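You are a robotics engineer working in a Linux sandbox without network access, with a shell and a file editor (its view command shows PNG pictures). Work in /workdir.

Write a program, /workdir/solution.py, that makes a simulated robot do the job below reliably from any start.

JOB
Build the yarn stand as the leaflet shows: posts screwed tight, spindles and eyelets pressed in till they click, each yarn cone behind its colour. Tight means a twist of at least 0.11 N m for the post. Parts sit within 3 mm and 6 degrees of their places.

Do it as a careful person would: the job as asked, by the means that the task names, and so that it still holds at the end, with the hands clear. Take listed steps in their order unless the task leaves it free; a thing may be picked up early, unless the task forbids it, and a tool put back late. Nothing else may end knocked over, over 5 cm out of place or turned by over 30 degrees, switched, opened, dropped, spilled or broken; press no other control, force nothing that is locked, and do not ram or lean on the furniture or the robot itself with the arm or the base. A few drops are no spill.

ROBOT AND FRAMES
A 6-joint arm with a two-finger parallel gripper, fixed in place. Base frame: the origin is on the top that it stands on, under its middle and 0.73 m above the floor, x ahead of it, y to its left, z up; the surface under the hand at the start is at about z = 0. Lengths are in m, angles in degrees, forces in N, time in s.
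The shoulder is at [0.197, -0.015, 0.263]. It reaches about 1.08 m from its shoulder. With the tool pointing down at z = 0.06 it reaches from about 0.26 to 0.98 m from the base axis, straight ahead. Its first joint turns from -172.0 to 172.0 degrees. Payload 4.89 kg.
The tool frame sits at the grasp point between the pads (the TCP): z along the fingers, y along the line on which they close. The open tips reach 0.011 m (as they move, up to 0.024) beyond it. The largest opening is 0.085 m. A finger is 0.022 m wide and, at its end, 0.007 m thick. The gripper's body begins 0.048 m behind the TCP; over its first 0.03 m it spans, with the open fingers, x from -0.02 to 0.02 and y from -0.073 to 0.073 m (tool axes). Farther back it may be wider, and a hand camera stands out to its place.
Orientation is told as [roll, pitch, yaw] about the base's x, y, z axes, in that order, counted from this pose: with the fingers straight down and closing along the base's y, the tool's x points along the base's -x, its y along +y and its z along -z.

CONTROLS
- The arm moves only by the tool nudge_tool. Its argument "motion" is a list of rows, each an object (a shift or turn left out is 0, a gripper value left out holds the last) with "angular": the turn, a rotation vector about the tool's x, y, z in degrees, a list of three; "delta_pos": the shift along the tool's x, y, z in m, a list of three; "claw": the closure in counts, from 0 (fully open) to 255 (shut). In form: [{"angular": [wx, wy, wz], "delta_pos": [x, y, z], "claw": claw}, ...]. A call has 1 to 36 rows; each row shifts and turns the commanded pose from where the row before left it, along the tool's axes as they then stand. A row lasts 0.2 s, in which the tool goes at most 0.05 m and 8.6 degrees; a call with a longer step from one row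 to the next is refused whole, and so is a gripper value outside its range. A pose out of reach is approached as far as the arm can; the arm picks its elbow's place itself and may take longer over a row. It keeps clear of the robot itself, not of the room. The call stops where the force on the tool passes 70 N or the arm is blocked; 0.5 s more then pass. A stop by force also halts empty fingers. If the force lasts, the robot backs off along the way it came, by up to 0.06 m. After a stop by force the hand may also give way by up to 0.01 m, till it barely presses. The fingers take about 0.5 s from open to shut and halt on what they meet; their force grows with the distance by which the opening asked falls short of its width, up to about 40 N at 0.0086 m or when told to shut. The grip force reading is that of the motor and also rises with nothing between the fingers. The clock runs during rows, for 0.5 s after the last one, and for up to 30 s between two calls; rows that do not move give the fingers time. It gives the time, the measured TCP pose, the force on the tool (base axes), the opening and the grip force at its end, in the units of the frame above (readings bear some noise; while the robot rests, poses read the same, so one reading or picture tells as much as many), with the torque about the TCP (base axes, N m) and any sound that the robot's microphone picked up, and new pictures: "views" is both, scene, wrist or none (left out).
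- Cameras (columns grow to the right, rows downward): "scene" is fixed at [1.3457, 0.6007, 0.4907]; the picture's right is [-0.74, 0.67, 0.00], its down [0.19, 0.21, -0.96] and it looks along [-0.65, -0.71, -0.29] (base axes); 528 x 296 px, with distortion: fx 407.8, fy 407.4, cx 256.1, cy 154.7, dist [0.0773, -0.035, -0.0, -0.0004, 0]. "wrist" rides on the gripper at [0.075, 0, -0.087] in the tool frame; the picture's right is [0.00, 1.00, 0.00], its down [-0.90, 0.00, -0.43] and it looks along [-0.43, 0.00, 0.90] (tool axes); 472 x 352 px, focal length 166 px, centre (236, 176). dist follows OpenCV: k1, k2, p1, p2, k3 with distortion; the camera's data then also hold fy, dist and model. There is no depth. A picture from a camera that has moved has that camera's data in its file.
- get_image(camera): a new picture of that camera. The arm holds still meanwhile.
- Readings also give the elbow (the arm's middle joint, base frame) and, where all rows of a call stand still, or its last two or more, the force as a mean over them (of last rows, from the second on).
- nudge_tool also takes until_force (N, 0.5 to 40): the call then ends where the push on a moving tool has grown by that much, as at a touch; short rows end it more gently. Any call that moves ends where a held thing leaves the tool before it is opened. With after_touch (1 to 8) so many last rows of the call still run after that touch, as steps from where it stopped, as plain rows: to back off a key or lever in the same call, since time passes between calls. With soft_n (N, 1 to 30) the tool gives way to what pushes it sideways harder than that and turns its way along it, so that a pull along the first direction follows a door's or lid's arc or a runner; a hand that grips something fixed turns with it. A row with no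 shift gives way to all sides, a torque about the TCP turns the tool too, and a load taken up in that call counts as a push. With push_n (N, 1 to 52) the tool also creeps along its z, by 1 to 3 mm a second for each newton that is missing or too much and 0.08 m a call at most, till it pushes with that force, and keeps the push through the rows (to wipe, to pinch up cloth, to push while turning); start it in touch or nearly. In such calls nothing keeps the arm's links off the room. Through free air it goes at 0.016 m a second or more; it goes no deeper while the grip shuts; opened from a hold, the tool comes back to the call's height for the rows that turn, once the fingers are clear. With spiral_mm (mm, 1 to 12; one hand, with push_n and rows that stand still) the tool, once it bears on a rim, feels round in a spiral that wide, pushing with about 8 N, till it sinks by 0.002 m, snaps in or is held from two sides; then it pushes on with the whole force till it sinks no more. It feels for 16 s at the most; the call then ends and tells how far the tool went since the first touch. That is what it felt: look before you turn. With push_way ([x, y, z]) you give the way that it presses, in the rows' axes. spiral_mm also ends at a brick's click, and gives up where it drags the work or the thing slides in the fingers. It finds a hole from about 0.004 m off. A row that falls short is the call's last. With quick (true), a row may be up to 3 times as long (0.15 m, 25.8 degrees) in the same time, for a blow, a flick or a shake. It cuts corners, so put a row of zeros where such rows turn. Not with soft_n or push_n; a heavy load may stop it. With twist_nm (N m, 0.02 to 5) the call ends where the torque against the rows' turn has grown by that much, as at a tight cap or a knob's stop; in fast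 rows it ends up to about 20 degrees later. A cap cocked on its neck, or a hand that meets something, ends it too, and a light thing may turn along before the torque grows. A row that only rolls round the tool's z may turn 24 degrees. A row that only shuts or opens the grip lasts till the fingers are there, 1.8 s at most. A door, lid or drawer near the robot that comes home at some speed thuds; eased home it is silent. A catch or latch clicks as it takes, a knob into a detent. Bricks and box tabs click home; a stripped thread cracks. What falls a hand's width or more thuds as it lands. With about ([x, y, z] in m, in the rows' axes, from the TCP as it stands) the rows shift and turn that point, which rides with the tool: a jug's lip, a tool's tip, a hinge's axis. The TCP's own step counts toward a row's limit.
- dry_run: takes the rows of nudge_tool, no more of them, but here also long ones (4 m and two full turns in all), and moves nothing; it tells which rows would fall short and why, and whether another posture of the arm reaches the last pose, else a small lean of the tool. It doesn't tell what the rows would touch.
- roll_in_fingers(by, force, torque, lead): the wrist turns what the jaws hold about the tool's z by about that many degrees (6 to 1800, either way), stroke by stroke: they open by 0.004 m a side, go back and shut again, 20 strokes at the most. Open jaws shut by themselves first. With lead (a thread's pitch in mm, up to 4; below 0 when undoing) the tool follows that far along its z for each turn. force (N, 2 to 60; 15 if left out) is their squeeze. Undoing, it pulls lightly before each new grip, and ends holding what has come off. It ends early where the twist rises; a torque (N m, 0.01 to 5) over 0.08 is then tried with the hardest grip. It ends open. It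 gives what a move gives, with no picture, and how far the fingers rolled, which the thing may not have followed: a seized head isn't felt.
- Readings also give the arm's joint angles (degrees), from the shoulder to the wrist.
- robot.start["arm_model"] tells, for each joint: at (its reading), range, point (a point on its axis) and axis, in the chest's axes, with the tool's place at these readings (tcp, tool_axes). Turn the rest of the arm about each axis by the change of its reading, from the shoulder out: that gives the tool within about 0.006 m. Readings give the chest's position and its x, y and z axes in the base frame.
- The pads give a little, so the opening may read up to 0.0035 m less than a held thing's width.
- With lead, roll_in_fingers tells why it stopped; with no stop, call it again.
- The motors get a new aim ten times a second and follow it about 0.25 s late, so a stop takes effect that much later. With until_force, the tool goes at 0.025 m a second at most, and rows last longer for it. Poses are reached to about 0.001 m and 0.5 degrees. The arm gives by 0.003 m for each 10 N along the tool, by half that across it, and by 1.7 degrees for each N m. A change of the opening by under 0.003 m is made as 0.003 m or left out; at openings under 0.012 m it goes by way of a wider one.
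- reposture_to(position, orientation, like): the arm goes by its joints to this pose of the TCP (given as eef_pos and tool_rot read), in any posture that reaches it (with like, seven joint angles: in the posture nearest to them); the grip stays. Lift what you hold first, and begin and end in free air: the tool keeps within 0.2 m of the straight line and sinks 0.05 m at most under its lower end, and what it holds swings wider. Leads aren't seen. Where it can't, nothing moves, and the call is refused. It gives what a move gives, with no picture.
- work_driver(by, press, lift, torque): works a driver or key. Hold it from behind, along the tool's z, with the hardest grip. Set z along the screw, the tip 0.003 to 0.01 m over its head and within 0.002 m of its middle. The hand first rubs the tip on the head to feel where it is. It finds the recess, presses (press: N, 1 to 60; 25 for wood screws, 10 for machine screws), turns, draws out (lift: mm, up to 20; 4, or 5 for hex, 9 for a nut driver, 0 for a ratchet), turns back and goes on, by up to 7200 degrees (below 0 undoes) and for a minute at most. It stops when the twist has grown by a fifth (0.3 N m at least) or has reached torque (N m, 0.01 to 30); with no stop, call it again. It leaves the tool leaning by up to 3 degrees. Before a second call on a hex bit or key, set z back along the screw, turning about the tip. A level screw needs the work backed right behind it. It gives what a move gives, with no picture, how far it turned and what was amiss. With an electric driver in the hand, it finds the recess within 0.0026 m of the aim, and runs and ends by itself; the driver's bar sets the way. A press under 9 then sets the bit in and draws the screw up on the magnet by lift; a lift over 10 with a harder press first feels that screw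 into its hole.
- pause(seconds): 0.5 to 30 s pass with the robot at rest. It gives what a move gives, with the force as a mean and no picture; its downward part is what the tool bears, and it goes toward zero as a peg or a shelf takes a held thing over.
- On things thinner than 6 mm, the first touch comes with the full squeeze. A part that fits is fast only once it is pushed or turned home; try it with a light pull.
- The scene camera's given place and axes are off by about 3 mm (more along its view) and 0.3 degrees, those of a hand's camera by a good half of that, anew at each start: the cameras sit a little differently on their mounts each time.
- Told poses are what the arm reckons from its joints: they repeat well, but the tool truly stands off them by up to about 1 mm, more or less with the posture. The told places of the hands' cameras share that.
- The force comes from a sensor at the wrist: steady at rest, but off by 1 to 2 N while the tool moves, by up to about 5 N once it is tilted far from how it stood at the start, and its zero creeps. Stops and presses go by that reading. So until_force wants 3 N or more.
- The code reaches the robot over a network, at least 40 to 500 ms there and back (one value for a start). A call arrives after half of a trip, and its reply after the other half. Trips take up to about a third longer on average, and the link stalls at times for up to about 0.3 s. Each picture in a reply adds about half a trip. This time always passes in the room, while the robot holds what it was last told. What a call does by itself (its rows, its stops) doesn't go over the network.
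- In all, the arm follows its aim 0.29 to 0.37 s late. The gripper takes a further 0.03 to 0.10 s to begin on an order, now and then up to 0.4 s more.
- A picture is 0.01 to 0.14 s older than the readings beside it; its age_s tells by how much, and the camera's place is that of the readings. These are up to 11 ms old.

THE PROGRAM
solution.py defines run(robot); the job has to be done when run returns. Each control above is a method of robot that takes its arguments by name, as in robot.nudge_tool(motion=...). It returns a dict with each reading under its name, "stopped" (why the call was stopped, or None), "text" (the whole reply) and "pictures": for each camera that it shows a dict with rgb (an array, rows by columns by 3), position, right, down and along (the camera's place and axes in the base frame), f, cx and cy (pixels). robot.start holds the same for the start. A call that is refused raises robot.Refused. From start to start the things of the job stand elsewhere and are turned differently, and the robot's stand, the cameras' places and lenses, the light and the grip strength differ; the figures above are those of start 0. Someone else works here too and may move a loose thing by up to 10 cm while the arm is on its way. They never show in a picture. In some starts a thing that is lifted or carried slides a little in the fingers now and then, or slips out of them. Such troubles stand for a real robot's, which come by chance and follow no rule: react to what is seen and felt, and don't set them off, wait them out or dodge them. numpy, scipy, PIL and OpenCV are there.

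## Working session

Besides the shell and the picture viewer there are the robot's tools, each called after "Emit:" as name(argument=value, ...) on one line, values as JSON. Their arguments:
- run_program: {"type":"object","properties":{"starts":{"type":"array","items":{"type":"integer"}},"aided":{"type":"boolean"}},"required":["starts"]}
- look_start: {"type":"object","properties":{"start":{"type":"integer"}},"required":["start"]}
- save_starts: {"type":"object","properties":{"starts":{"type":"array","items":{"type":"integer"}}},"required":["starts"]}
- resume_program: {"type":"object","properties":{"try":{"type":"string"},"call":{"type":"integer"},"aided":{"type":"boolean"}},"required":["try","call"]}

Start 0 reads:
time: 0.0
eef_pos: [0.1272, -0.6298, 0.3244]
tool_rot: [-0.1, 0.0, -0.1]
wrist_force: [0.0, 0.0, 0.0]
ft_torque: [0.0, 0.0, 0.0]
opening: 0.0851
grasp_force: 0.0
joint angles: [-96.1, 19.1, 0.0, 85.4, 104.6, 90.0, -96.1]
elbow: [0.0518, -0.1388, 0.665]
chest position: [-0.0001, 0.0001, 0.2628]
chest axes: [[1.0, 0.0, 0.0], [0.0, 1.0, 0.0], [0.0, 0.0, 1.0]]
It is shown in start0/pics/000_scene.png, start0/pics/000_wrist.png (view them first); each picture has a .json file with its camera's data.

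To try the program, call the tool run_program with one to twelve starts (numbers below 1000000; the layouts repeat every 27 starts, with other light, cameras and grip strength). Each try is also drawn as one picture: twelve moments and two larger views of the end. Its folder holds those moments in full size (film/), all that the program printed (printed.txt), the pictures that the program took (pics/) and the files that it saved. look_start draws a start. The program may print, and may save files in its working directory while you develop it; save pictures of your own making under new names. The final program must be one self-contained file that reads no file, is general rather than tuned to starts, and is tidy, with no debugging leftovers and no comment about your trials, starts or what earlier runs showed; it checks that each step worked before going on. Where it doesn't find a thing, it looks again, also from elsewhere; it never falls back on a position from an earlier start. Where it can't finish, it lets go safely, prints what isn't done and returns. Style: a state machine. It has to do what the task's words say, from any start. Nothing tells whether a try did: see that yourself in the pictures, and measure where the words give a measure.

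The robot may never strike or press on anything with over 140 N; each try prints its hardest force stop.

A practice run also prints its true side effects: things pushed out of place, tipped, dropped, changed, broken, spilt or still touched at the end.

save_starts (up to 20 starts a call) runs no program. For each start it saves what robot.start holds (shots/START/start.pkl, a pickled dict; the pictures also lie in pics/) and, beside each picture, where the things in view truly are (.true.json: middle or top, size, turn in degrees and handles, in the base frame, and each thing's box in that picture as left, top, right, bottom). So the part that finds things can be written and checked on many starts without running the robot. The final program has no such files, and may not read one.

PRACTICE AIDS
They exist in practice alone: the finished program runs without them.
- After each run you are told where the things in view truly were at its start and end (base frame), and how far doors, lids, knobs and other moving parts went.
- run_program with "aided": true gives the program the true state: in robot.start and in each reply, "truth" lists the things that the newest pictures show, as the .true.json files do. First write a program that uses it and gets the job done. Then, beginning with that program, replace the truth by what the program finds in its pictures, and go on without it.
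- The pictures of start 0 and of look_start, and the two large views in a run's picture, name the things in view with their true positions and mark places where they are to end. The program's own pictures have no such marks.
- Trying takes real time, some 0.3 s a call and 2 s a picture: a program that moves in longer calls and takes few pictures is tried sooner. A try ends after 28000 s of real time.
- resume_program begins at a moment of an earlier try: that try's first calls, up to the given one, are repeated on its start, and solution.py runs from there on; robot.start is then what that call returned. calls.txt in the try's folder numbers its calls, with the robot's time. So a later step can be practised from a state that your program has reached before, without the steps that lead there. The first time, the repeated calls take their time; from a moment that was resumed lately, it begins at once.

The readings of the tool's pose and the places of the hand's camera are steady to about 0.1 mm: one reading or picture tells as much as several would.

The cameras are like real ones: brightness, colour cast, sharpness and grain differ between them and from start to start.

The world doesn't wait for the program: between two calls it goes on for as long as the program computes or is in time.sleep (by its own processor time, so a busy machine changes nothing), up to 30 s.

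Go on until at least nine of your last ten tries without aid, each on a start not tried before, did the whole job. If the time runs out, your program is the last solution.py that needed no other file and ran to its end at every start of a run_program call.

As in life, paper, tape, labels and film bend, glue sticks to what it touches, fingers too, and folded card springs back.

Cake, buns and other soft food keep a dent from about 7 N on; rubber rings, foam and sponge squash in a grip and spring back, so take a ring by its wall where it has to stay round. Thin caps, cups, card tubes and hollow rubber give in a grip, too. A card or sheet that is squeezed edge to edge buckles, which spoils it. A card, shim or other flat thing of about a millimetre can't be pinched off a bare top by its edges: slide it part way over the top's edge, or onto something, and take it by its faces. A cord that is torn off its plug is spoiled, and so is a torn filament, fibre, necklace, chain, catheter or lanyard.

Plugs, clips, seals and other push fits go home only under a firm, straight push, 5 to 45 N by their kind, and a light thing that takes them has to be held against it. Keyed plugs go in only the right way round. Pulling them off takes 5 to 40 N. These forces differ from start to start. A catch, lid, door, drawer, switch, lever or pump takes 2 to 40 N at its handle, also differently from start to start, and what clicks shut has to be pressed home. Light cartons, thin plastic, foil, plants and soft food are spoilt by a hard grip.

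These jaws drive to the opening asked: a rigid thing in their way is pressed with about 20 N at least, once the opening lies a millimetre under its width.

```bash
cd /workdir; ls -laR . | head -50; cat start0/pics/*.json; nproc; free -g; python3 -c "import cv2, scipy, numpy; print(cv2.__version__, scipy.__version__, numpy.__version__)"; pip list 2>/dev/null
```

```text
.:
total 16
drwxr-xr-x  4 agent agent 4096 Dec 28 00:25 .
drwxr-xr-x 22 root  root  4096 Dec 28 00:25 ..
drwxr-xr-x  2 agent agent 4096 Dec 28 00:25 pics
drwxr-xr-x  3 agent agent 4096 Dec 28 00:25 start0

./pics:
total 8
drwxr-xr-x 2 agent agent 4096 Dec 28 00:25 .
drwxr-xr-x 4 agent agent 4096 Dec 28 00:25 ..

./start0:
total 12
drwxr-xr-x 3 agent agent 4096 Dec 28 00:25 .
drwxr-xr-x 4 agent agent 4096 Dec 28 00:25 ..
drwxr-xr-x 2 agent agent 4096 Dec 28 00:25 pics

./start0/pics:
total 516
drwxr-xr-x 2 agent agent   4096 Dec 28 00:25 .
drwxr-xr-x 3 agent agent   4096 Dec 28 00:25 ..
-rw-r--r-- 1 agent agent    274 Jan  1  1970 000_scene.json
-rw-r--r-- 1 agent agent 242128 Jan  1  1970 000_scene.png
-rw-r--r-- 1 agent agent    195 Jan  1  1970 000_wrist.json
-rw-r--r-- 1 agent agent 263408 Jan  1  1970 000_wrist.png
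{"position": [1.3457, 0.6007, 0.4907], "right": [-0.7395, 0.6732, 0.0], "down": [0.1923, 0.2113, -0.9583], "along": [-0.6451, -0.7086, -0.2857], "f": 407.8, "cx": 256.1, "cy": 154.7, "fy": 407.4, "dist": [0.0773, -0.035, -0.0, -0.0004, 0], "model": "radial", "age_s": 0.104}{"position": [0.052, -0.6293, 0.4112], "right": [0.0001, 1.0, -0.0011], "down": [0.9021, 0.0004, 0.4314], "along": [0.4314, -0.001, -0.9021], "f": 165.6, "cx": 236.0, "cy": 176.0, "age_s": 0.117}2
               total        used        free      shared  buff/cache   available
Mem:               3           0           3           0           0           3
Swap:              0           0           0
4.12.0 1.16.1 2.3.5
```

View /workdir/start0/pics/000_scene.png

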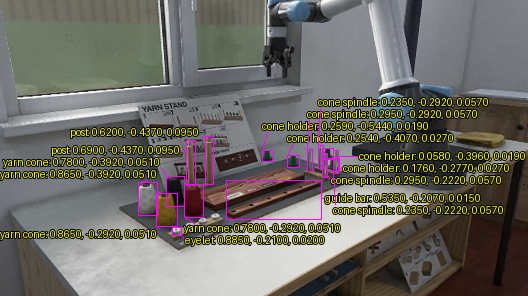

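View /workdir/start0/pics/000_wrist.png

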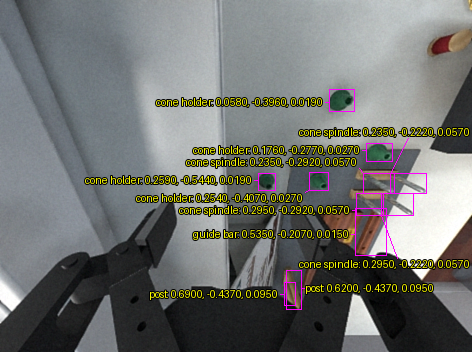

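Emit:
save_starts(starts=[0,1,2,3,4,5,6,7,8,9,10,11,12,13,14,15,16,17,18,19])

```text
shots/0: start.pkl, pics/000_scene.true.json, pics/000_wrist.true.json
shots/1: start.pkl, pics/000_scene.true.json, pics/000_wrist.true.json
shots/2: start.pkl, pics/000_scene.true.json, pics/000_wrist.true.json
shots/3: start.pkl, pics/000_scene.true.json, pics/000_wrist.true.json
shots/4: start.pkl, pics/000_scene.true.json, pics/000_wrist.true.json
shots/5: start.pkl, pics/000_scene.true.json, pics/000_wrist.true.json
shots/6: start.pkl, pics/000_scene.true.json, pics/000_wrist.true.json
shots/7: start.pkl, pics/000_scene.true.json, pics/000_wrist.true.json
shots/8: start.pkl, pics/000_scene.true.json, pics/000_wrist.true.json
shots/9: start.pkl, pics/000_scene.true.json, pics/000_wrist.true.json
shots/10: start.pkl, pics/000_scene.true.json, pics/000_wrist.true.json
shots/11: start.pkl, pics/000_scene.true.json, pics/000_wrist.true.json
shots/12: start.pkl, pics/000_scene.true.json, pics/000_wrist.true.json
shots/13: start.pkl, pics/000_scene.true.json, pics/000_wrist.true.json
shots/14: start.pkl, pics/000_scene.true.json, pics/000_wrist.true.json
shots/15: start.pkl, pics/000_scene.true.json, pics/000_wrist.true.json
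shots/16: start.pkl, pics/000_scene.true.json, pics/000_wrist.true.json
shots/17: start.pkl, pics/000_scene.true.json, pics/000_wrist.true.json
shots/18: start.pkl, pics/000_scene.true.json, pics/000_wrist.true.json
shots/19: start.pkl, pics/000_scene.true.json, pics/000_wrist.true.json
```

Emit:
look_start(start=1)

```text
time: 0.0
eef_pos: [0.5432, 0.191, 0.2899]
tool_rot: [0.0, 0.0, 0.0]
wrist_force: [0.0, 0.0, 0.0]
ft_torque: [0.0, 0.0, 0.0]
opening: 0.0853
grasp_force: 0.1
joint angles: [6.6, 5.6, 0.0, 107.5, 113.1, 90.0, 6.6]
elbow: [0.1002, 0.0121, 0.6859]
chest position: [0.0001, -0.0001, 0.2628]
chest axes: [[1.0, 0.0, 0.0], [0.0, 1.0, 0.0], [0.0, 0.0, 1.0]]
pictures: runs/002_start1/pics/000_scene.png, runs/002_start1/pics/000_wrist.png
```

```bash
cd /workdir; ls -R shots/0 runs; cat shots/0/pics/000_scene.true.json; echo; cat shots/0/pics/000_wrist.true.json; echo; python3 -c "
import pickle
d=pickle.load(open('shots/0/start.pkl','rb'))
for k,v in d.items():
    if k=='pictures':
        for c,p in v.items(): print(c,{a:(b if a!='rgb' else b.shape) for a,b in p.items()})
    else: print(k,v)
"
```

```text
runs:
002_start1

runs/002_start1:
pics

runs/002_start1/pics:
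000_scene.json
000_scene.png
000_wrist.json
000_wrist.png

shots/0:
pics
start.pkl

shots/0/pics:
000_scene.json
000_scene.png
000_scene.true.json
000_wrist.json
000_wrist.png
000_wrist.true.json
{"time_s": 0.0, "things": [{"name": "cone holder", "centre": [0.254, -0.407, 0.027], "size": [0.044, 0.044, 0.038], "yaw": -146.0, "tilt": 0, "foot_top_z": [0.008, 0.046], "box": [287, 155, 299, 167]}, {"name": "yarn cone", "centre": [0.865, -0.392, 0.051], "size": [0.054, 0.051, 0.085], "yaw": -180.0, "tilt": 0, "foot_top_z": [0.008, 0.093], "box": [138, 182, 157, 215]}, {"name": "cone holder", "centre": [0.058, -0.396, 0.019], "size": [0.044, 0.044, 0.038], "yaw": 51.0, "tilt": 0, "foot_top_z": [0.0, 0.038], "box": [322, 148, 333, 159]}, {"name": "yarn cone", "centre": [0.78, -0.292, 0.051], "size": [0.054, 0.051, 0.085], "yaw": -180.0, "tilt": 0, "foot_top_z": [0.008, 0.093], "box": [184, 184, 203, 217]}, {"name": "cone holder", "centre": [0.259, -0.544, 0.019], "size": [0.044, 0.044, 0.038], "yaw": 170.0, "tilt": 0, "foot_top_z": [0.0, 0.038], "box": [262, 150, 273, 161]}, {"name": "yarn cone", "centre": [0.78, -0.392, 0.051], "size": [0.054, 0.051, 0.085], "yaw": -180.0, "tilt": 0, "foot_top_z": [0.008, 0.093], "box": [166, 176, 184, 206]}, {"name": "cone holder", "centre": [0.176, -0.277, 0.027], "size": [0.044, 0.044, 0.038], "yaw": 94.0, "tilt": 0, "foot_top_z": [0.008, 0.046], "box": [327, 158, 339, 171]}, {"name": "yarn cone", "centre": [0.865, -0.292, 0.051], "size": [0.054, 0.051, 0.085], "yaw": -180.0, "tilt": 0, "foot_top_z": [0.008, 0.093], "box": [156, 193, 177, 226]}, {"name": "guide bar", "centre": [0.535, -0.207, 0.015], "size": [0.37, 0.03, 0.014], "yaw": -180.0, "tilt": 0, "foot_top_z": [0.008, 0.022], "box": [226, 180, 321, 219]}, {"name": "post", "centre":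 [0.69, -0.437, 0.095], "size": [0.02, 0.02, 0.167], "yaw": -180.0, "tilt": 0, "foot_top_z": [0.011, 0.178], "box": [186, 140, 195, 185]}, {"name": "post", "centre": [0.62, -0.437, 0.095], "size": [0.02, 0.02, 0.167], "yaw": -180.0, "tilt": 0, "foot_top_z": [0.011, 0.178], "box": [205, 136, 213, 184]}, {"name": "cone spindle", "centre": [0.295, -0.222, 0.057], "size": [0.012, 0.012, 0.094], "yaw": -180.0, "tilt": 0, "foot_top_z": [0.01, 0.104], "box": [322, 153, 327, 177]}, {"name": "cone spindle", "centre": [0.295, -0.292, 0.057], "size": [0.012, 0.012, 0.094], "yaw": -180.0, "tilt": 0, "foot_top_z": [0.01, 0.104], "box": [307, 149, 312, 171]}, {"name": "cone spindle", "centre": [0.235, -0.222, 0.057], "size": [0.012, 0.012, 0.094], "yaw": -180.0, "tilt": 0, "foot_top_z": [0.01, 0.104], "box": [333, 150, 338, 173]}, {"name": "cone spindle", "centre": [0.235, -0.292, 0.057], "size": [0.012, 0.012, 0.094], "yaw": -180.0, "tilt": 0, "foot_top_z": [0.01, 0.104], "box": [318, 145, 323, 168]}, {"name": "eyelet", "centre": [0.885, -0.21, 0.02], "size": [0.022, 0.022, 0.019], "yaw": -180.0, "tilt": 0, "foot_top_z": [0.01, 0.029], "box": [172, 227, 181, 235]}]}
{"time_s": 0.0, "things": [{"name": "cone holder", "centre": [0.254, -0.407, 0.027], "size": [0.044, 0.044, 0.038], "yaw": -146.0, "tilt": 0, "foot_top_z": [0.008, 0.046], "box": [309, 172, 328, 190]}, {"name": "yarn cone", "centre": [0.865, -0.392, 0.051], "size": [0.054, 0.051, 0.085], "yaw": -180.0, "tilt": 0, "foot_top_z": [0.008, 0.093]}, {"name": "cone holder", "centre": [0.058, -0.396, 0.019], "size": [0.044, 0.044, 0.038], "yaw": 51.0, "tilt": 0, "foot_top_z": [0.0, 0.038], "box": [329, 89, 354, 111]}, {"name": "yarn cone", "centre": [0.78, -0.292, 0.051], "size": [0.054, 0.051, 0.085], "yaw": -180.0, "tilt": 0, "foot_top_z":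 [0.008, 0.093]}, {"name": "cone holder", "centre": [0.259, -0.544, 0.019], "size": [0.044, 0.044, 0.038], "yaw": 170.0, "tilt": 0, "foot_top_z": [0.0, 0.038], "box": [258, 173, 275, 190]}, {"name": "yarn cone", "centre": [0.78, -0.392, 0.051], "size": [0.054, 0.051, 0.085], "yaw": -180.0, "tilt": 0, "foot_top_z": [0.008, 0.093]}, {"name": "cone holder", "centre": [0.176, -0.277, 0.027], "size": [0.044, 0.044, 0.038], "yaw": 94.0, "tilt": 0, "foot_top_z": [0.008, 0.046], "box": [366, 143, 392, 161]}, {"name": "yarn cone", "centre": [0.865, -0.292, 0.051], "size": [0.054, 0.051, 0.085], "yaw": -180.0, "tilt": 0, "foot_top_z": [0.008, 0.093]}, {"name": "guide bar", "centre": [0.535, -0.207, 0.015], "size": [0.37, 0.03, 0.014], "yaw": -180.0, "tilt": 0, "foot_top_z": [0.008, 0.022], "box": [355, 208, 386, 255]}, {"name": "post", "centre": [0.69, -0.437, 0.095], "size": [0.02, 0.02, 0.167], "yaw": -180.0, "tilt": 0, "foot_top_z": [0.011, 0.178], "box": [284, 282, 295, 305]}, {"name": "post", "centre": [0.62, -0.437, 0.095], "size": [0.02, 0.02, 0.167], "yaw": -180.0, "tilt": 0, "foot_top_z": [0.011, 0.178], "box": [286, 270, 301, 309]}, {"name": "cone spindle", "centre": [0.295, -0.222, 0.057], "size": [0.012, 0.012, 0.094], "yaw": -180.0, "tilt": 0, "foot_top_z": [0.01, 0.104], "box": [381, 193, 413, 215]}, {"name": "cone spindle", "centre": [0.295, -0.292, 0.057], "size": [0.012, 0.012, 0.094], "yaw": -180.0, "tilt": 0, "foot_top_z": [0.01, 0.104], "box": [356, 193, 383, 215]}, {"name": "cone spindle", "centre": [0.235, -0.222, 0.057], "size": [0.012, 0.012, 0.094], "yaw": -180.0, "tilt": 0, "foot_top_z": [0.01, 0.104], "box": [390, 173, 426, 193]}, {"name": "cone spindle", "centre": [0.235, -0.292, 0.057], "size": [0.012, 0.012, 0.094], "yaw": -180.0, "tilt": 0, "foot_top_z":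 [0.01, 0.104], "box": [363, 173, 394, 193]}, {"name": "eyelet", "centre": [0.885, -0.21, 0.02], "size": [0.022, 0.022, 0.019], "yaw": -180.0, "tilt": 0, "foot_top_z": [0.01, 0.029]}]}
stopped None
text time: 0.0
eef_pos: [0.1272, -0.6298, 0.3244]
tool_rot: [-0.1, 0.0, -0.1]
wrist_force: [0.0, 0.0, 0.0]
ft_torque: [0.0, 0.0, 0.0]
opening: 0.0851
grasp_force: 0.0
joint angles: [-96.1, 19.1, 0.0, 85.4, 104.6, 90.0, -96.1]
elbow: [0.0518, -0.1388, 0.665]
chest position: [-0.0001, 0.0001, 0.2628]
chest axes: [[1.0, 0.0, 0.0], [0.0, 1.0, 0.0], [0.0, 0.0, 1.0]]
time 0.0
eef_pos [0.1272, -0.6298, 0.3244]
tool_rot [-0.1, 0.0, -0.1]
wrist_force [0.0, 0.0, 0.0]
ft_torque [0.0, 0.0, 0.0]
opening 0.0851
grasp_force 0.0
joint angles [-96.1, 19.1, 0.0, 85.4, 104.6, 90.0, -96.1]
elbow [0.0518, -0.1388, 0.665]
chest position [-0.0001, 0.0001, 0.2628]
chest axes [[1.0, 0.0, 0.0], [0.0, 1.0, 0.0], [0.0, 0.0, 1.0]]
scene {'position': array([1.3457, 0.6007, 0.4907]), 'right': array([-0.7395,  0.6732,  0.    ]), 'down': array([ 0.1923,  0.2113, -0.9583]), 'along': array([-0.6451, -0.7086, -0.2857]), 'f': 407.8, 'cx': 256.1, 'cy': 154.7, 'fy': 407.4, 'dist': array([ 0.0773, -0.035 , -0.    , -0.0004,  0.    ]), 'model': 'radial', 'age_s': 0.104, 'rgb': (296, 528, 3)}
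wrist {'position': array([ 0.052 , -0.6293,  0.4112]), 'right': array([ 1.0e-04,  1.0e+00, -1.1e-03]), 'down': array([9.021e-01, 4.000e-04, 4.314e-01]), 'along': array([ 0.4314, -0.001 , -0.9021]), 'f': 165.6, 'cx': 236.0, 'cy': 176.0, 'age_s': 0.117, 'rgb': (352, 472, 3)}
arm_model {'at': [-96.13, 19.14, 0.0, 85.38, 104.58, 90.0, -96.07], 'range': [[-170.0, 170.0], [-95.0, 112.0], [0.0, 0.0], [2.0, 164.0], [-66.0, 273.0], [-170.0, 170.0], [-175.0, 175.0]], 'point': [[0.06, 0.0, 0.0], [0.1972, -0.0147, 0.0], [0.1972, -0.0147, 0.0], [0.0521, -0.1393, 0.4016], [0.0116, -0.5166, 0.3033], [0.1379, -0.5301, 0.3033], [0.1272, -0.6297, 0.2034]], 'axis': [[0.0, 0.0, 1.0], [0.9943, -0.1067, 0.0], [0.0, 0.0, 0.0], [0.9943, -0.1067, 0.0], [-0.9943, 0.1067, 0.0], [0.1067, 0.9943, -0.0011], [-0.0001, -0.0011, -1.0]], 'slides': [False, False, False, False, False, False, False], 'tcp': [0.1272, -0.6298, 0.0614], 'tool_axes': [[-1.0, 0.001, 0.0001], [0.001, 1.0, -0.0011], [-0.0001, -0.0011, -1.0]]}
```

View /workdir/runs/002_start1/pics/000_scene.png

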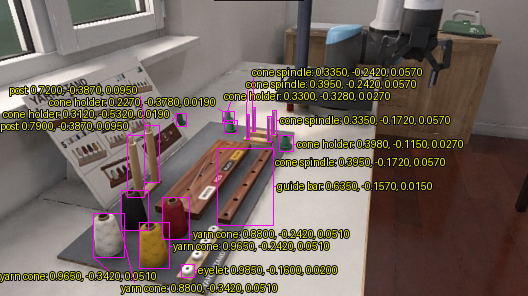

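View /workdir/runs/002_start1/pics/000_wrist.png

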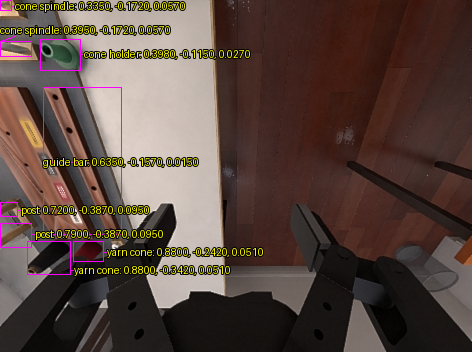

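Emit:
save_starts(starts=[20,21,22,23,24,25,26,27,28,29,30,54])

```text
shots/20: start.pkl, pics/000_scene.true.json, pics/000_wrist.true.json
shots/21: start.pkl, pics/000_scene.true.json, pics/000_wrist.true.json
shots/22: start.pkl, pics/000_scene.true.json, pics/000_wrist.true.json
shots/23: start.pkl, pics/000_scene.true.json, pics/000_wrist.true.json
shots/24: start.pkl, pics/000_scene.true.json, pics/000_wrist.true.json
shots/25: start.pkl, pics/000_scene.true.json, pics/000_wrist.true.json
shots/26: start.pkl, pics/000_scene.true.json, pics/000_wrist.true.json
shots/27: start.pkl, pics/000_scene.true.json, pics/000_wrist.true.json
shots/28: start.pkl, pics/000_scene.true.json, pics/000_wrist.true.json
shots/29: start.pkl, pics/000_scene.true.json, pics/000_wrist.true.json
shots/30: start.pkl, pics/000_scene.true.json, pics/000_wrist.true.json
shots/54: start.pkl, pics/000_scene.true.json, pics/000_wrist.true.json
```

```bash
cd /workdir; mkdir -p dev; cat > dev/mont.py <<'E'
import pickle,numpy as np,cv2,json,sys
def load(s): return pickle.load(open(f'shots/{s}/start.pkl','rb'))
for k,rng in enumerate([range(0,9),range(9,18),range(18,27)]):
    ims=[]
    for s in rng:
        d=load(s); im=d['pictures']['scene']['rgb'][:,:,::-1].copy()
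        cv2.putText(im,str(s),(5,20),0,0.7,(0,255,255),2); ims.append(im)
    cv2.imwrite(f'dev/m{k}.png',np.vstack([np.hstack(ims[i:i+3]) for i in (0,3,6)]))
for s in list(range(31))+[54]:
    d=load(s)
    T={}
    for c in('scene','wrist'):
        for t in json.load(open(f'shots/{s}/pics/000_{c}.true.json'))['things']:
            T[(t['name'],tuple(t['centre']))]=t
    print('==',s,d['eef_pos'],d['tool_rot'],d['pictures']['scene']['position'],d['pictures']['wrist']['f'], d['arm_model']['point'][0], d['chest position'])
    names=sorted(set(k[0] for k in T))
    for n in names:
        print('   ',n,[(list(k[1]),T[k]['yaw'],T[k]['tilt']) for k in T if k[0]==n], [T[k]['size'] for k in T if k[0]==n][0])
E
python3 dev/mont.py > dev/truths.txt; head -120 dev/truths.txt
```

```text
== 0 [0.1272, -0.6298, 0.3244] [-0.1, 0.0, -0.1] [1.3457 0.6007 0.4907] 165.6 [0.06, 0.0, 0.0] [-0.0001, 0.0001, 0.2628]
    cone holder [([0.254, -0.407, 0.027], -146.0, 0), ([0.058, -0.396, 0.019], 51.0, 0), ([0.259, -0.544, 0.019], 170.0, 0), ([0.176, -0.277, 0.027], 94.0, 0)] [0.044, 0.044, 0.038]
    cone spindle [([0.295, -0.222, 0.057], -180.0, 0), ([0.295, -0.292, 0.057], -180.0, 0), ([0.235, -0.222, 0.057], -180.0, 0), ([0.235, -0.292, 0.057], -180.0, 0)] [0.012, 0.012, 0.094]
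    eyelet [([0.885, -0.21, 0.02], -180.0, 0)] [0.022, 0.022, 0.019]
    guide bar [([0.535, -0.207, 0.015], -180.0, 0)] [0.37, 0.03, 0.014]
    post [([0.69, -0.437, 0.095], -180.0, 0), ([0.62, -0.437, 0.095], -180.0, 0)] [0.02, 0.02, 0.167]
    yarn cone [([0.865, -0.392, 0.051], -180.0, 0), ([0.78, -0.292, 0.051], -180.0, 0), ([0.78, -0.392, 0.051], -180.0, 0), ([0.865, -0.292, 0.051], -180.0, 0)] [0.054, 0.051, 0.085]
== 1 [0.5432, 0.191, 0.2899] [0.0, 0.0, 0.0] [1.4414 0.1134 0.5303] 165.6 [0.06, 0.0, 0.0] [0.0001, -0.0001, 0.2628]
    cone holder [([0.398, -0.115, 0.027], 112.0, 0), ([0.227, -0.378, 0.019], -134.0, 0), ([0.312, -0.532, 0.019], 88.0, 0), ([0.33, -0.328, 0.027], -109.0, 0)] [0.044, 0.044, 0.038]
    cone spindle [([0.395, -0.172, 0.057], -180.0, 0), ([0.395, -0.242, 0.057], -180.0, 0), ([0.335, -0.172, 0.057], -180.0, 0), ([0.335, -0.242, 0.057], -180.0, 0)] [0.012, 0.012, 0.094]
    eyelet [([0.985, -0.16, 0.02], -180.0, 0)] [0.022, 0.022, 0.019]
    guide bar [([0.635, -0.157, 0.015], -180.0, 0)] [0.37, 0.03, 0.014]
    post [([0.79, -0.387, 0.095], -180.0, 0), ([0.72, -0.387, 0.095], -180.0, 0)] [0.02, 0.02, 0.167]
    yarn cone [([0.965, -0.342, 0.051], -180.0, 0), ([0.88, -0.242, 0.051], -180.0, 0), ([0.88, -0.342, 0.051], -180.0, 0), ([0.965, -0.242, 0.051], -180.0, 0)] [0.054, 0.051, 0.085]
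== 2 [0.4452, -0.2393, 0.345] [0.0, 0.0, 0.0] [1.7266 0.2039 0.6891] 165.6 [0.06, 0.0, 0.0] [-0.0001, -0.0001, 0.263]
    cone holder [([0.44, -0.047, 0.019], -45.0, 0), ([0.478, -0.422, 0.027], 127.0, 0), ([0.317, -0.343, 0.027], 173.0, 0), ([0.344, -0.444, 0.027], -25.0, 0)] [0.044, 0.044, 0.038]
    cone spindle [([0.345, -0.222, 0.057], -180.0, 0), ([0.345, -0.292, 0.057], -180.0, 0), ([0.285, -0.222, 0.057], -180.0, 0), ([0.285, -0.292, 0.057], -180.0, 0)] [0.012, 0.012, 0.094]
    eyelet [([0.935, -0.21, 0.02], -180.0, 0)] [0.022, 0.022, 0.019]
    guide bar [([0.585, -0.207, 0.015], -180.0, 0)] [0.37, 0.03, 0.014]
    post [([0.74, -0.437, 0.095], -180.0, 0), ([0.67, -0.437, 0.095], -180.0, 0)] [0.02, 0.02, 0.167]
    yarn cone [([0.915, -0.392, 0.051], -180.0, 0), ([0.83, -0.292, 0.051], -180.0, 0), ([0.83, -0.392, 0.051], -180.0, 0), ([0.915, -0.292, 0.051], -180.0, 0)] [0.054, 0.051, 0.085]
== 3 [0.4833, 0.0598, 0.3222] [0.0, 0.0, -0.1] [1.6137 0.4065 0.552 ] 165.6 [0.06, 0.0, 0.0] [-0.0001, -0.0001, 0.2629]
    cone holder [([0.238, -0.416, 0.019], -124.0, 0), ([0.482, -0.137, 0.019], 2.0, 0), ([0.377, -0.551, 0.019], 106.0, 0), ([0.385, -0.467, 0.027], -177.0, 0)] [0.044, 0.044, 0.038]
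    cone spindle [([0.395, -0.222, 0.057], 180.0, 0), ([0.395, -0.292, 0.057], 180.0, 0), ([0.335, -0.222, 0.057], 180.0, 0), ([0.335, -0.292, 0.057], 180.0, 0)] [0.012, 0.012, 0.094]
    eyelet [([0.985, -0.21, 0.02], 180.0, 0)] [0.022, 0.022, 0.019]
    guide bar [([0.635, -0.207, 0.015], 180.0, 0)] [0.37, 0.03, 0.014]
    post [([0.79, -0.437, 0.095], 180.0, 0), ([0.72, -0.437, 0.095], 180.0, 0)] [0.02, 0.02, 0.167]
    yarn cone [([0.965, -0.392, 0.051], 180.0, 0), ([0.88, -0.292, 0.051], 180.0, 0), ([0.88, -0.392, 0.051], 180.0, 0), ([0.965, -0.292, 0.051], 180.0, 0)] [0.054, 0.051, 0.085]
== 4 [0.4254, -0.2385, 0.3002] [0.0, 0.0, 0.0] [0.5032 0.4987 0.5056] 165.6 [0.06, 0.0, 0.0] [0.0001, -0.0002, 0.2629]
    cone holder [([0.492, -0.135, 0.024], -81.0, 15), ([0.145, -0.45, 0.019], -161.0, 0), ([0.346, -0.395, 0.027], -63.0, 0), ([0.303, -0.162, 0.027], -11.0, 0)] [0.044, 0.044, 0.038]
    cone spindle [([0.441, -0.189, 0.057], 135.0, 0), ([0.391, -0.238, 0.057], 135.0, 0), ([0.398, -0.146, 0.057], 135.0, 0), ([0.349, -0.196, 0.057], 135.0, 0)] [0.012, 0.012, 0.094]
    eyelet [([0.866, -0.598, 0.02], 135.0, 0)] [0.022, 0.022, 0.019]
    guide bar [([0.633, -0.342, 0.015], 133.0, 0)] [0.37, 0.03, 0.014]
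    post [([0.568, -0.62, 0.095], 135.0, 0), ([0.518, -0.571, 0.095], 135.0, 0)] [0.02, 0.02, 0.167]
    yarn cone [([0.723, -0.712, 0.051], 135.0, 0), ([0.734, -0.581, 0.051], 135.0, 0), ([0.663, -0.652, 0.051], 135.0, 0), ([0.794, -0.641, 0.051], 135.0, 0)] [0.054, 0.051, 0.085]
== 5 [0.222, -0.4997, 0.2635] [0.0, 0.0, 0.1] [ 1.4952 -0.0481  0.5588] 165.6 [0.06, 0.0, 0.0] [-0.0001, 0.0, 0.2631]
    cone holder [([0.29, -0.268, 0.027], 78.0, 0), ([0.215, -0.525, 0.019], -48.0, 0), ([0.297, -0.543, 0.019], 51.0, 0), ([0.314, -0.403, 0.027], 111.0, 0)] [0.044, 0.044, 0.038]
    cone spindle [([0.395, -0.222, 0.057], -180.0, 0), ([0.395, -0.292, 0.057], -180.0, 0), ([0.335, -0.222, 0.057], -180.0, 0), ([0.335, -0.292, 0.057], -180.0, 0)] [0.012, 0.012, 0.094]
    eyelet [([0.985, -0.21, 0.02], -180.0, 0)] [0.022, 0.022, 0.019]
    guide bar [([0.8, -0.133, 0.012], -171.0, 6)] [0.37, 0.03, 0.014]
    post [([0.79, -0.437, 0.095], -180.0, 0), ([0.72, -0.437, 0.095], -180.0, 0)] [0.02, 0.02, 0.167]
    yarn cone [([0.965, -0.392, 0.051], -180.0, 0), ([0.88, -0.292, 0.051], -180.0, 0), ([0.88, -0.392, 0.051], -180.0, 0), ([0.965, -0.292, 0.051], -180.0, 0)] [0.054, 0.051, 0.085]
== 6 [0.4286, -0.4058, 0.3404] [0.0, 0.0, 0.0] [1.208  0.4373 0.3959] 165.6 [0.06, 0.0, 0.0] [-0.0001, 0.0, 0.2628]
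    cone holder [([0.452, -0.429, 0.027], 125.0, 0), ([0.4, -0.155, 0.026], 6.0, 22), ([0.168, -0.396, 0.019], -16.0, 0), ([0.224, -0.281, 0.027], 21.0, 0)] [0.044, 0.044, 0.038]
    cone spindle [([0.345, -0.222, 0.057], 180.0, 0), ([0.345, -0.292, 0.057], 180.0, 0), ([0.285, -0.222, 0.057], 180.0, 0), ([0.285, -0.292, 0.057], 180.0, 0)] [0.012, 0.012, 0.094]
    eyelet [([0.935, -0.21, 0.02], 180.0, 0)] [0.022, 0.022, 0.019]
    guide bar [([0.706, -0.153, 0.012], 0.0, 21)] [0.37, 0.03, 0.014]
    post [([0.74, -0.437, 0.095], 180.0, 0), ([0.67, -0.437, 0.095], 180.0, 0)] [0.02, 0.02, 0.167]
    yarn cone [([0.915, -0.392, 0.051], 180.0, 0), ([0.83, -0.292, 0.051], 180.0, 0), ([0.83, -0.392, 0.051], 180.0, 0), ([0.915, -0.292, 0.051], 180.0, 0)] [0.054, 0.051, 0.085]
== 7 [0.5338, -0.0546, 0.3147] [0.0, 0.0, 0.0] [1.3551 0.1615 0.462 ] 165.6 [0.06, 0.0, 0.0] [0.0002, 0.0, 0.2631]
    cone holder [([0.449, -0.078, 0.019], 11.0, 0), ([0.236, -0.261, 0.027], 120.0, 0), ([0.285, -0.443, 0.024], 154.0, 17), ([0.154, -0.292, 0.019], -177.0, 0)] [0.044, 0.044, 0.038]
    cone spindle [([0.345, -0.172, 0.057], 180.0, 0), ([0.345, -0.242, 0.057], 180.0, 0), ([0.285, -0.172, 0.057], 180.0, 0), ([0.285, -0.242, 0.057], 180.0, 0)] [0.012, 0.012, 0.094]
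    eyelet [([0.935, -0.16, 0.02], -180.0, 0)] [0.022, 0.022, 0.019]
    guide bar [([0.585, -0.157, 0.015], 180.0, 0)] [0.37, 0.03, 0.014]
    post [([0.74, -0.387, 0.095], 180.0, 0), ([0.67, -0.387, 0.095], 180.0, 0)] [0.02, 0.02, 0.167]
    yarn cone [([0.915, -0.342, 0.051], 180.0, 0), ([0.83, -0.242, 0.051], 180.0, 0), ([0.83, -0.342, 0.051], 180.0, 0), ([0.915, -0.242, 0.051], 180.0, 0)] [0.054, 0.051, 0.085]
== 8 [0.2951, -0.5376, 0.2602] [0.1, 0.0, 0.0] [1.4623 0.1924 0.4609] 165.6 [0.06, 0.0, 0.0] [-0.0001, 0.0, 0.263]
    cone holder [([0.409, -0.437, 0.027], 19.0, 0), ([0.391, -0.082, 0.019], -99.0, 0), ([0.327, -0.535, 0.019], -81.0, 0), ([0.502, -0.438, 0.027], 47.0, 0)] [0.044, 0.044, 0.038]
    cone spindle [([0.345, -0.222, 0.057], -180.0, 0), ([0.345, -0.292, 0.057], -180.0, 0), ([0.285, -0.222, 0.057], -180.0, 0), ([0.285, -0.292, 0.057], -180.0, 0)] [0.012, 0.012, 0.094]
    eyelet [([0.935, -0.21, 0.02], -180.0, 0)] [0.022, 0.022, 0.019]
    guide bar [([0.633, -0.044, 0.007], -171.0, 0)] [0.37, 0.03, 0.014]
    post [([0.74, -0.437, 0.095], -180.0, 0), ([0.67, -0.437, 0.095], -180.0, 0)] [0.02, 0.02, 0.167]
    yarn cone [([0.915, -0.392, 0.051], -180.0, 0), ([0.83, -0.292, 0.051], -180.0, 0), ([0.83, -0.392, 0.051], -180.0, 0), ([0.915, -0.292, 0.051], -180.0, 0)] [0.054, 0.051, 0.085]
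== 9 [0.5134, -0.2511, 0.3171] [-0.1, 0.1, 0.1] [1.1618 0.3045 0.4853] 165.6 [0.06, 0.0, 0.0] [-0.0002, -0.0002, 0.263]
    cone holder [([0.286, -0.381, 0.027], -164.0, 0), ([0.102, -0.246, 0.019], 67.0, 0), ([0.564, -0.406, 0.027], 6.0, 0), ([0.24, -0.491, 0.019], -97.0, 0)] [0.044, 0.044, 0.038]
    cone spindle [([0.295, -0.172, 0.057], -180.0, 0), ([0.295, -0.242, 0.057], -180.0, 0), ([0.235, -0.172, 0.057], -180.0, 0), ([0.235, -0.242, 0.057], -180.0, 0)] [0.012, 0.012, 0.094]
    eyelet [([0.885, -0.16, 0.02], -180.0, 0)] [0.022, 0.022, 0.019]
    guide bar [([0.513, -0.143, 0.015], -12.0, 0)] [0.37, 0.03, 0.014]
    post [([0.69, -0.387, 0.095], -180.0, 0), ([0.62, -0.387, 0.095], -180.0, 0)] [0.02, 0.02, 0.167]
    yarn cone [([0.865, -0.342, 0.051], -180.0, 0), ([0.78, -0.242, 0.051], -180.0, 0), ([0.78, -0.342, 0.051], -180.0, 0), ([0.865, -0.242, 0.051], -180.0, 0)] [0.054, 0.051, 0.085]
== 10 [0.1676, -0.5162, 0.3277] [0.0, 0.0, 0.0] [1.3266 0.1852 0.4234] 165.6 [0.06, 0.0, 0.0] [0.0001, -0.0, 0.263]
    cone holder [([0.325, -0.098, 0.019], -117.0, 0), ([0.119, -0.333, 0.019], 2.0, 0), ([0.199, -0.347, 0.027], -141.0, 0), ([0.292, -0.48, 0.027], -87.0, 0)] [0.044, 0.044, 0.038]
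    cone spindle [([0.295, -0.222, 0.057], -180.0, 0), ([0.295, -0.292, 0.057], -180.0, 0), ([0.235, -0.222, 0.057], -180.0, 0), ([0.235, -0.292, 0.057], -180.0, 0)] [0.012, 0.012, 0.094]
    eyelet [([0.885, -0.21, 0.02], -180.0, 0)] [0.022, 0.022, 0.019]
    guide bar [([0.535, -0.207, 0.015], -180.0, 0)] [0.37, 0.03, 0.014]
    post [([0.69, -0.437, 0.095], -180.0, 0), ([0.62, -0.437, 0.095], -180.0, 0)] [0.02, 0.02, 0.167]
    yarn cone [([0.865, -0.392, 0.051], -180.0, 0), ([0.78, -0.292, 0.051], -180.0, 0), ([0.78, -0.392, 0.051], -180.0, 0), ([0.865, -0.292, 0.051], -180.0, 0)] [0.054, 0.051, 0.085]
== 11 [0.5156, -0.3204, 0.3369] [0.0, 0.0, 0.0] [1.2796 0.4808 0.4047] 165.6 [0.06, 0.0, 0.0] [-0.0, -0.0, 0.263]
    cone holder [([0.236, -0.484, 0.019], 69.0, 0), ([0.221, -0.39, 0.019], 153.0, 0), ([0.52, -0.396, 0.027], 120.0, 0), ([0.344, -0.309, 0.027], -82.0, 0)] [0.044, 0.044, 0.038]
    cone spindle [([0.395, -0.172, 0.057], -180.0, 0), ([0.395, -0.242, 0.057], -180.0, 0), ([0.335, -0.172, 0.057], -180.0, 0), ([0.335, -0.242, 0.057], -180.0, 0)] [0.012, 0.012, 0.094]
    eyelet [([0.985, -0.16, 0.02], -180.0, 0)] [0.022, 0.022, 0.019]
    guide bar [([0.443, -0.106, 0.014], -173.0, 11)] [0.37, 0.03, 0.014]
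    post [([0.79, -0.387, 0.095], -180.0, 0), ([0.72, -0.387, 0.095], -180.0, 0)] [0.02, 0.02, 0.167]
    yarn cone [([0.965, -0.342, 0.051], -180.0, 0), ([0.88, -0.242, 0.051], -180.0, 0), ([0.88, -0.342, 0.051], -180.0, 0), ([0.965, -0.242, 0.051], -180.0, 0)] [0.054, 0.051, 0.085]
== 12 [0.1296, -0.527, 0.2945] [0.0, -0.1, 0.0] [1.3723 0.1999 0.34  ] 165.6 [0.06, 0.0, 0.0] [-0.0, -0.0001, 0.2629]
    cone holder [([0.274, -0.497, 0.024], -122.0, 15), ([0.204, -0.416, 0.024], 63.0, 14), ([0.51, -0.452, 0.027], 4.0, 0), ([0.365, -0.448, 0.027], 136.0, 0)] [0.044, 0.044, 0.038]
    cone spindle [([0.345, -0.222, 0.057], 180.0, 0), ([0.345, -0.292, 0.057], 180.0, 0), ([0.285, -0.222, 0.057], 180.0, 0), ([0.285, -0.292, 0.057], 180.0, 0)] [0.012, 0.012, 0.094]
    eyelet [([0.935, -0.21, 0.02], -180.0, 0)] [0.022, 0.022, 0.019]
    guide bar [([0.585, -0.207, 0.015], 180.0, 0)] [0.37, 0.03, 0.014]
    post [([0.74, -0.437, 0.095], 180.0, 0), ([0.67, -0.437, 0.095], 180.0, 0)] [0.02, 0.02, 0.167]
    yarn cone [([0.915, -0.392, 0.051], 180.0, 0), ([0.83, -0.292, 0.051], 180.0, 0), ([0.83, -0.392, 0.051], 180.0, 0), ([0.915, -0.292, 0.051], 180.0, 0)] [0.054, 0.051, 0.085]
== 13 [0.5885, 0.0571, 0.3108] [0.1, -0.1, 0.0] [1.4982 0.3072 0.6876] 165.6 [0.06, 0.0, 0.0] [-0.0, -0.0002, 0.263]
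    cone holder [([0.244, -0.559, 0.019], 150.0, 0), ([0.309, -0.434, 0.027], 172.0, 0), ([0.384, -0.424, 0.027], -130.0, 0), ([0.128, -0.261, 0.019], -54.0, 0)] [0.044, 0.044, 0.038]
    cone spindle [([0.295, -0.222, 0.057], -180.0, 0), ([0.295, -0.292, 0.057], -180.0, 0), ([0.235, -0.222, 0.057], -180.0, 0), ([0.235, -0.292, 0.057], -180.0, 0)] [0.012, 0.012, 0.094]
    eyelet [([0.885, -0.21, 0.02], -180.0, 0)] [0.022, 0.022, 0.019]
    guide bar [([0.535, -0.207, 0.015], -180.0, 0)] [0.37, 0.03, 0.014]
    post [([0.69, -0.437, 0.095], -180.0, 0), ([0.62, -0.437, 0.095], -180.0, 0)] [0.02, 0.02, 0.167]
    yarn cone [([0.865, -0.392, 0.051], -180.0, 0), ([0.78, -0.292, 0.051], -180.0, 0), ([0.78, -0.392, 0.051], -180.0, 0), ([0.865, -0.292, 0.051], -180.0, 0)] [0.054, 0.051, 0.085]
== 14 [0.4854, -0.2019, 0.3043] [0.1, 0.1, -0.1] [1.4253 0.13   0.398 ] 165.6 [0.06, 0.0, 0.0] [-0.0001, 0.0, 0.2631]
    cone holder [([0.312, -0.319, 0.027], 11.0, 0), ([0.187, -0.381, 0.019], 171.0, 0), ([0.339, -0.492, 0.019], -3.0, 0), ([0.379, -0.125, 0.027], 165.0, 0)] [0.044, 0.044, 0.038]
    cone spindle [([0.395, -0.172, 0.057], 180.0, 0), ([0.395, -0.242, 0.057], 180.0, 0), ([0.335, -0.172, 0.057], 180.0, 0), ([0.335, -0.242, 0.057], 180.0, 0)] [0.012, 0.012, 0.094]
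    eyelet [([0.985, -0.16, 0.02], 180.0, 0)] [0.022, 0.022, 0.019]
    guide bar [([0.635, -0.157, 0.015], 180.0, 0)] [0.37, 0.03, 0.014]
    post [([0.79, -0.387, 0.095], 180.0, 0), ([0.72, -0.387, 0.095], 180.0, 0)] [0.02, 0.02, 0.167]
    yarn cone [([0.965, -0.342, 0.051], 180.0, 0), ([0.88, -0.242, 0.051], 180.0, 0), ([0.88, -0.342, 0.051], 180.0, 0), ([0.965, -0.242, 0.051], 180.0, 0)] [0.054, 0.051, 0.085]
== 15 [0.5544, -0.264, 0.3505] [0.0, 0.1, -0.1] [1.2592 0.3464 0.5325] 165.6 [0.06, 0.0, 0.0] [-0.0001, 0.0, 0.263]
    cone holder [([0.376, -0.539, 0.019], -95.0, 0), ([0.212, -0.452, 0.019], 116.0, 0), ([0.231, -0.347, 0.019], 160.0, 0), ([0.562, -0.399, 0.027], -114.0, 0)] [0.044, 0.044, 0.038]
    cone spindle [([0.395, -0.172, 0.057], -180.0, 0), ([0.395, -0.242, 0.057], -180.0, 0), ([0.335, -0.172, 0.057], -180.0, 0), ([0.335, -0.242, 0.057], -180.0, 0)] [0.012, 0.012, 0.094]
    eyelet [([0.985, -0.16, 0.02], -180.0, 0)] [0.022, 0.022, 0.019]
    guide bar [([0.635, -0.157, 0.015], -180.0, 0)] [0.37, 0.03, 0.014]
    post [([0.79, -0.387, 0.095], -180.0, 0), ([0.72, -0.387, 0.095], -180.0, 0)] [0.02, 0.02, 0.167]
    yarn cone [([0.965, -0.342, 0.051], -180.0, 0), ([0.88, -0.242, 0.051], -180.0, 0), ([0.88, -0.342, 0.051], -180.0, 0), ([0.965, -0.242, 0.051], -180.0, 0)] [0.054, 0.051, 0.085]
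== 16 [0.4482, 0.0558, 0.3348] [0.0, 0.1, -0.1] [1.2145 0.2951 0.5566] 165.6 [0.06, 0.0, 0.0] [-0.0001, -0.0, 0.2628]
    cone holder [([0.374, -0.539, 0.019], 69.0, 0), ([0.196, -0.162, 0.019], 98.0, 0), ([0.366, -0.379, 0.027], 31.0, 0), ([0.246, -0.359, 0.019], -84.0, 0)] [0.044, 0.044, 0.038]
    cone spindle [([0.395, -0.172, 0.057], 180.0, 0), ([0.395, -0.242, 0.057], 180.0, 0), ([0.335, -0.172, 0.057], 180.0, 0), ([0.335, -0.242, 0.057], 180.0, 0)] [0.012, 0.012, 0.094]
    eyelet [([0.985, -0.16, 0.02], 180.0, 0)] [0.022, 0.022, 0.019]
    guide bar [([0.635, -0.157, 0.015], 180.0, 0)] [0.37, 0.03, 0.014]
    post [([0.79, -0.387, 0.095], 180.0, 0), ([0.72, -0.387, 0.095], 180.0, 0)] [0.02, 0.02, 0.167]
    yarn cone [([0.965, -0.342, 0.051], 180.0, 0), ([0.88, -0.242, 0.051], 180.0, 0), ([0.88, -0.342, 0.051], 180.0, 0), ([0.965, -0.242, 0.051], 180.0, 0)] [0.054, 0.051, 0.085]
== 17 [0.4375, -0.082, 0.3177] [0.0, -0.1, 0.0] [0.4417 1.3923 0.6016] 165.6 [0.06, 0.0, 0.0] [-0.0003, 0.0001, 0.2629]
```

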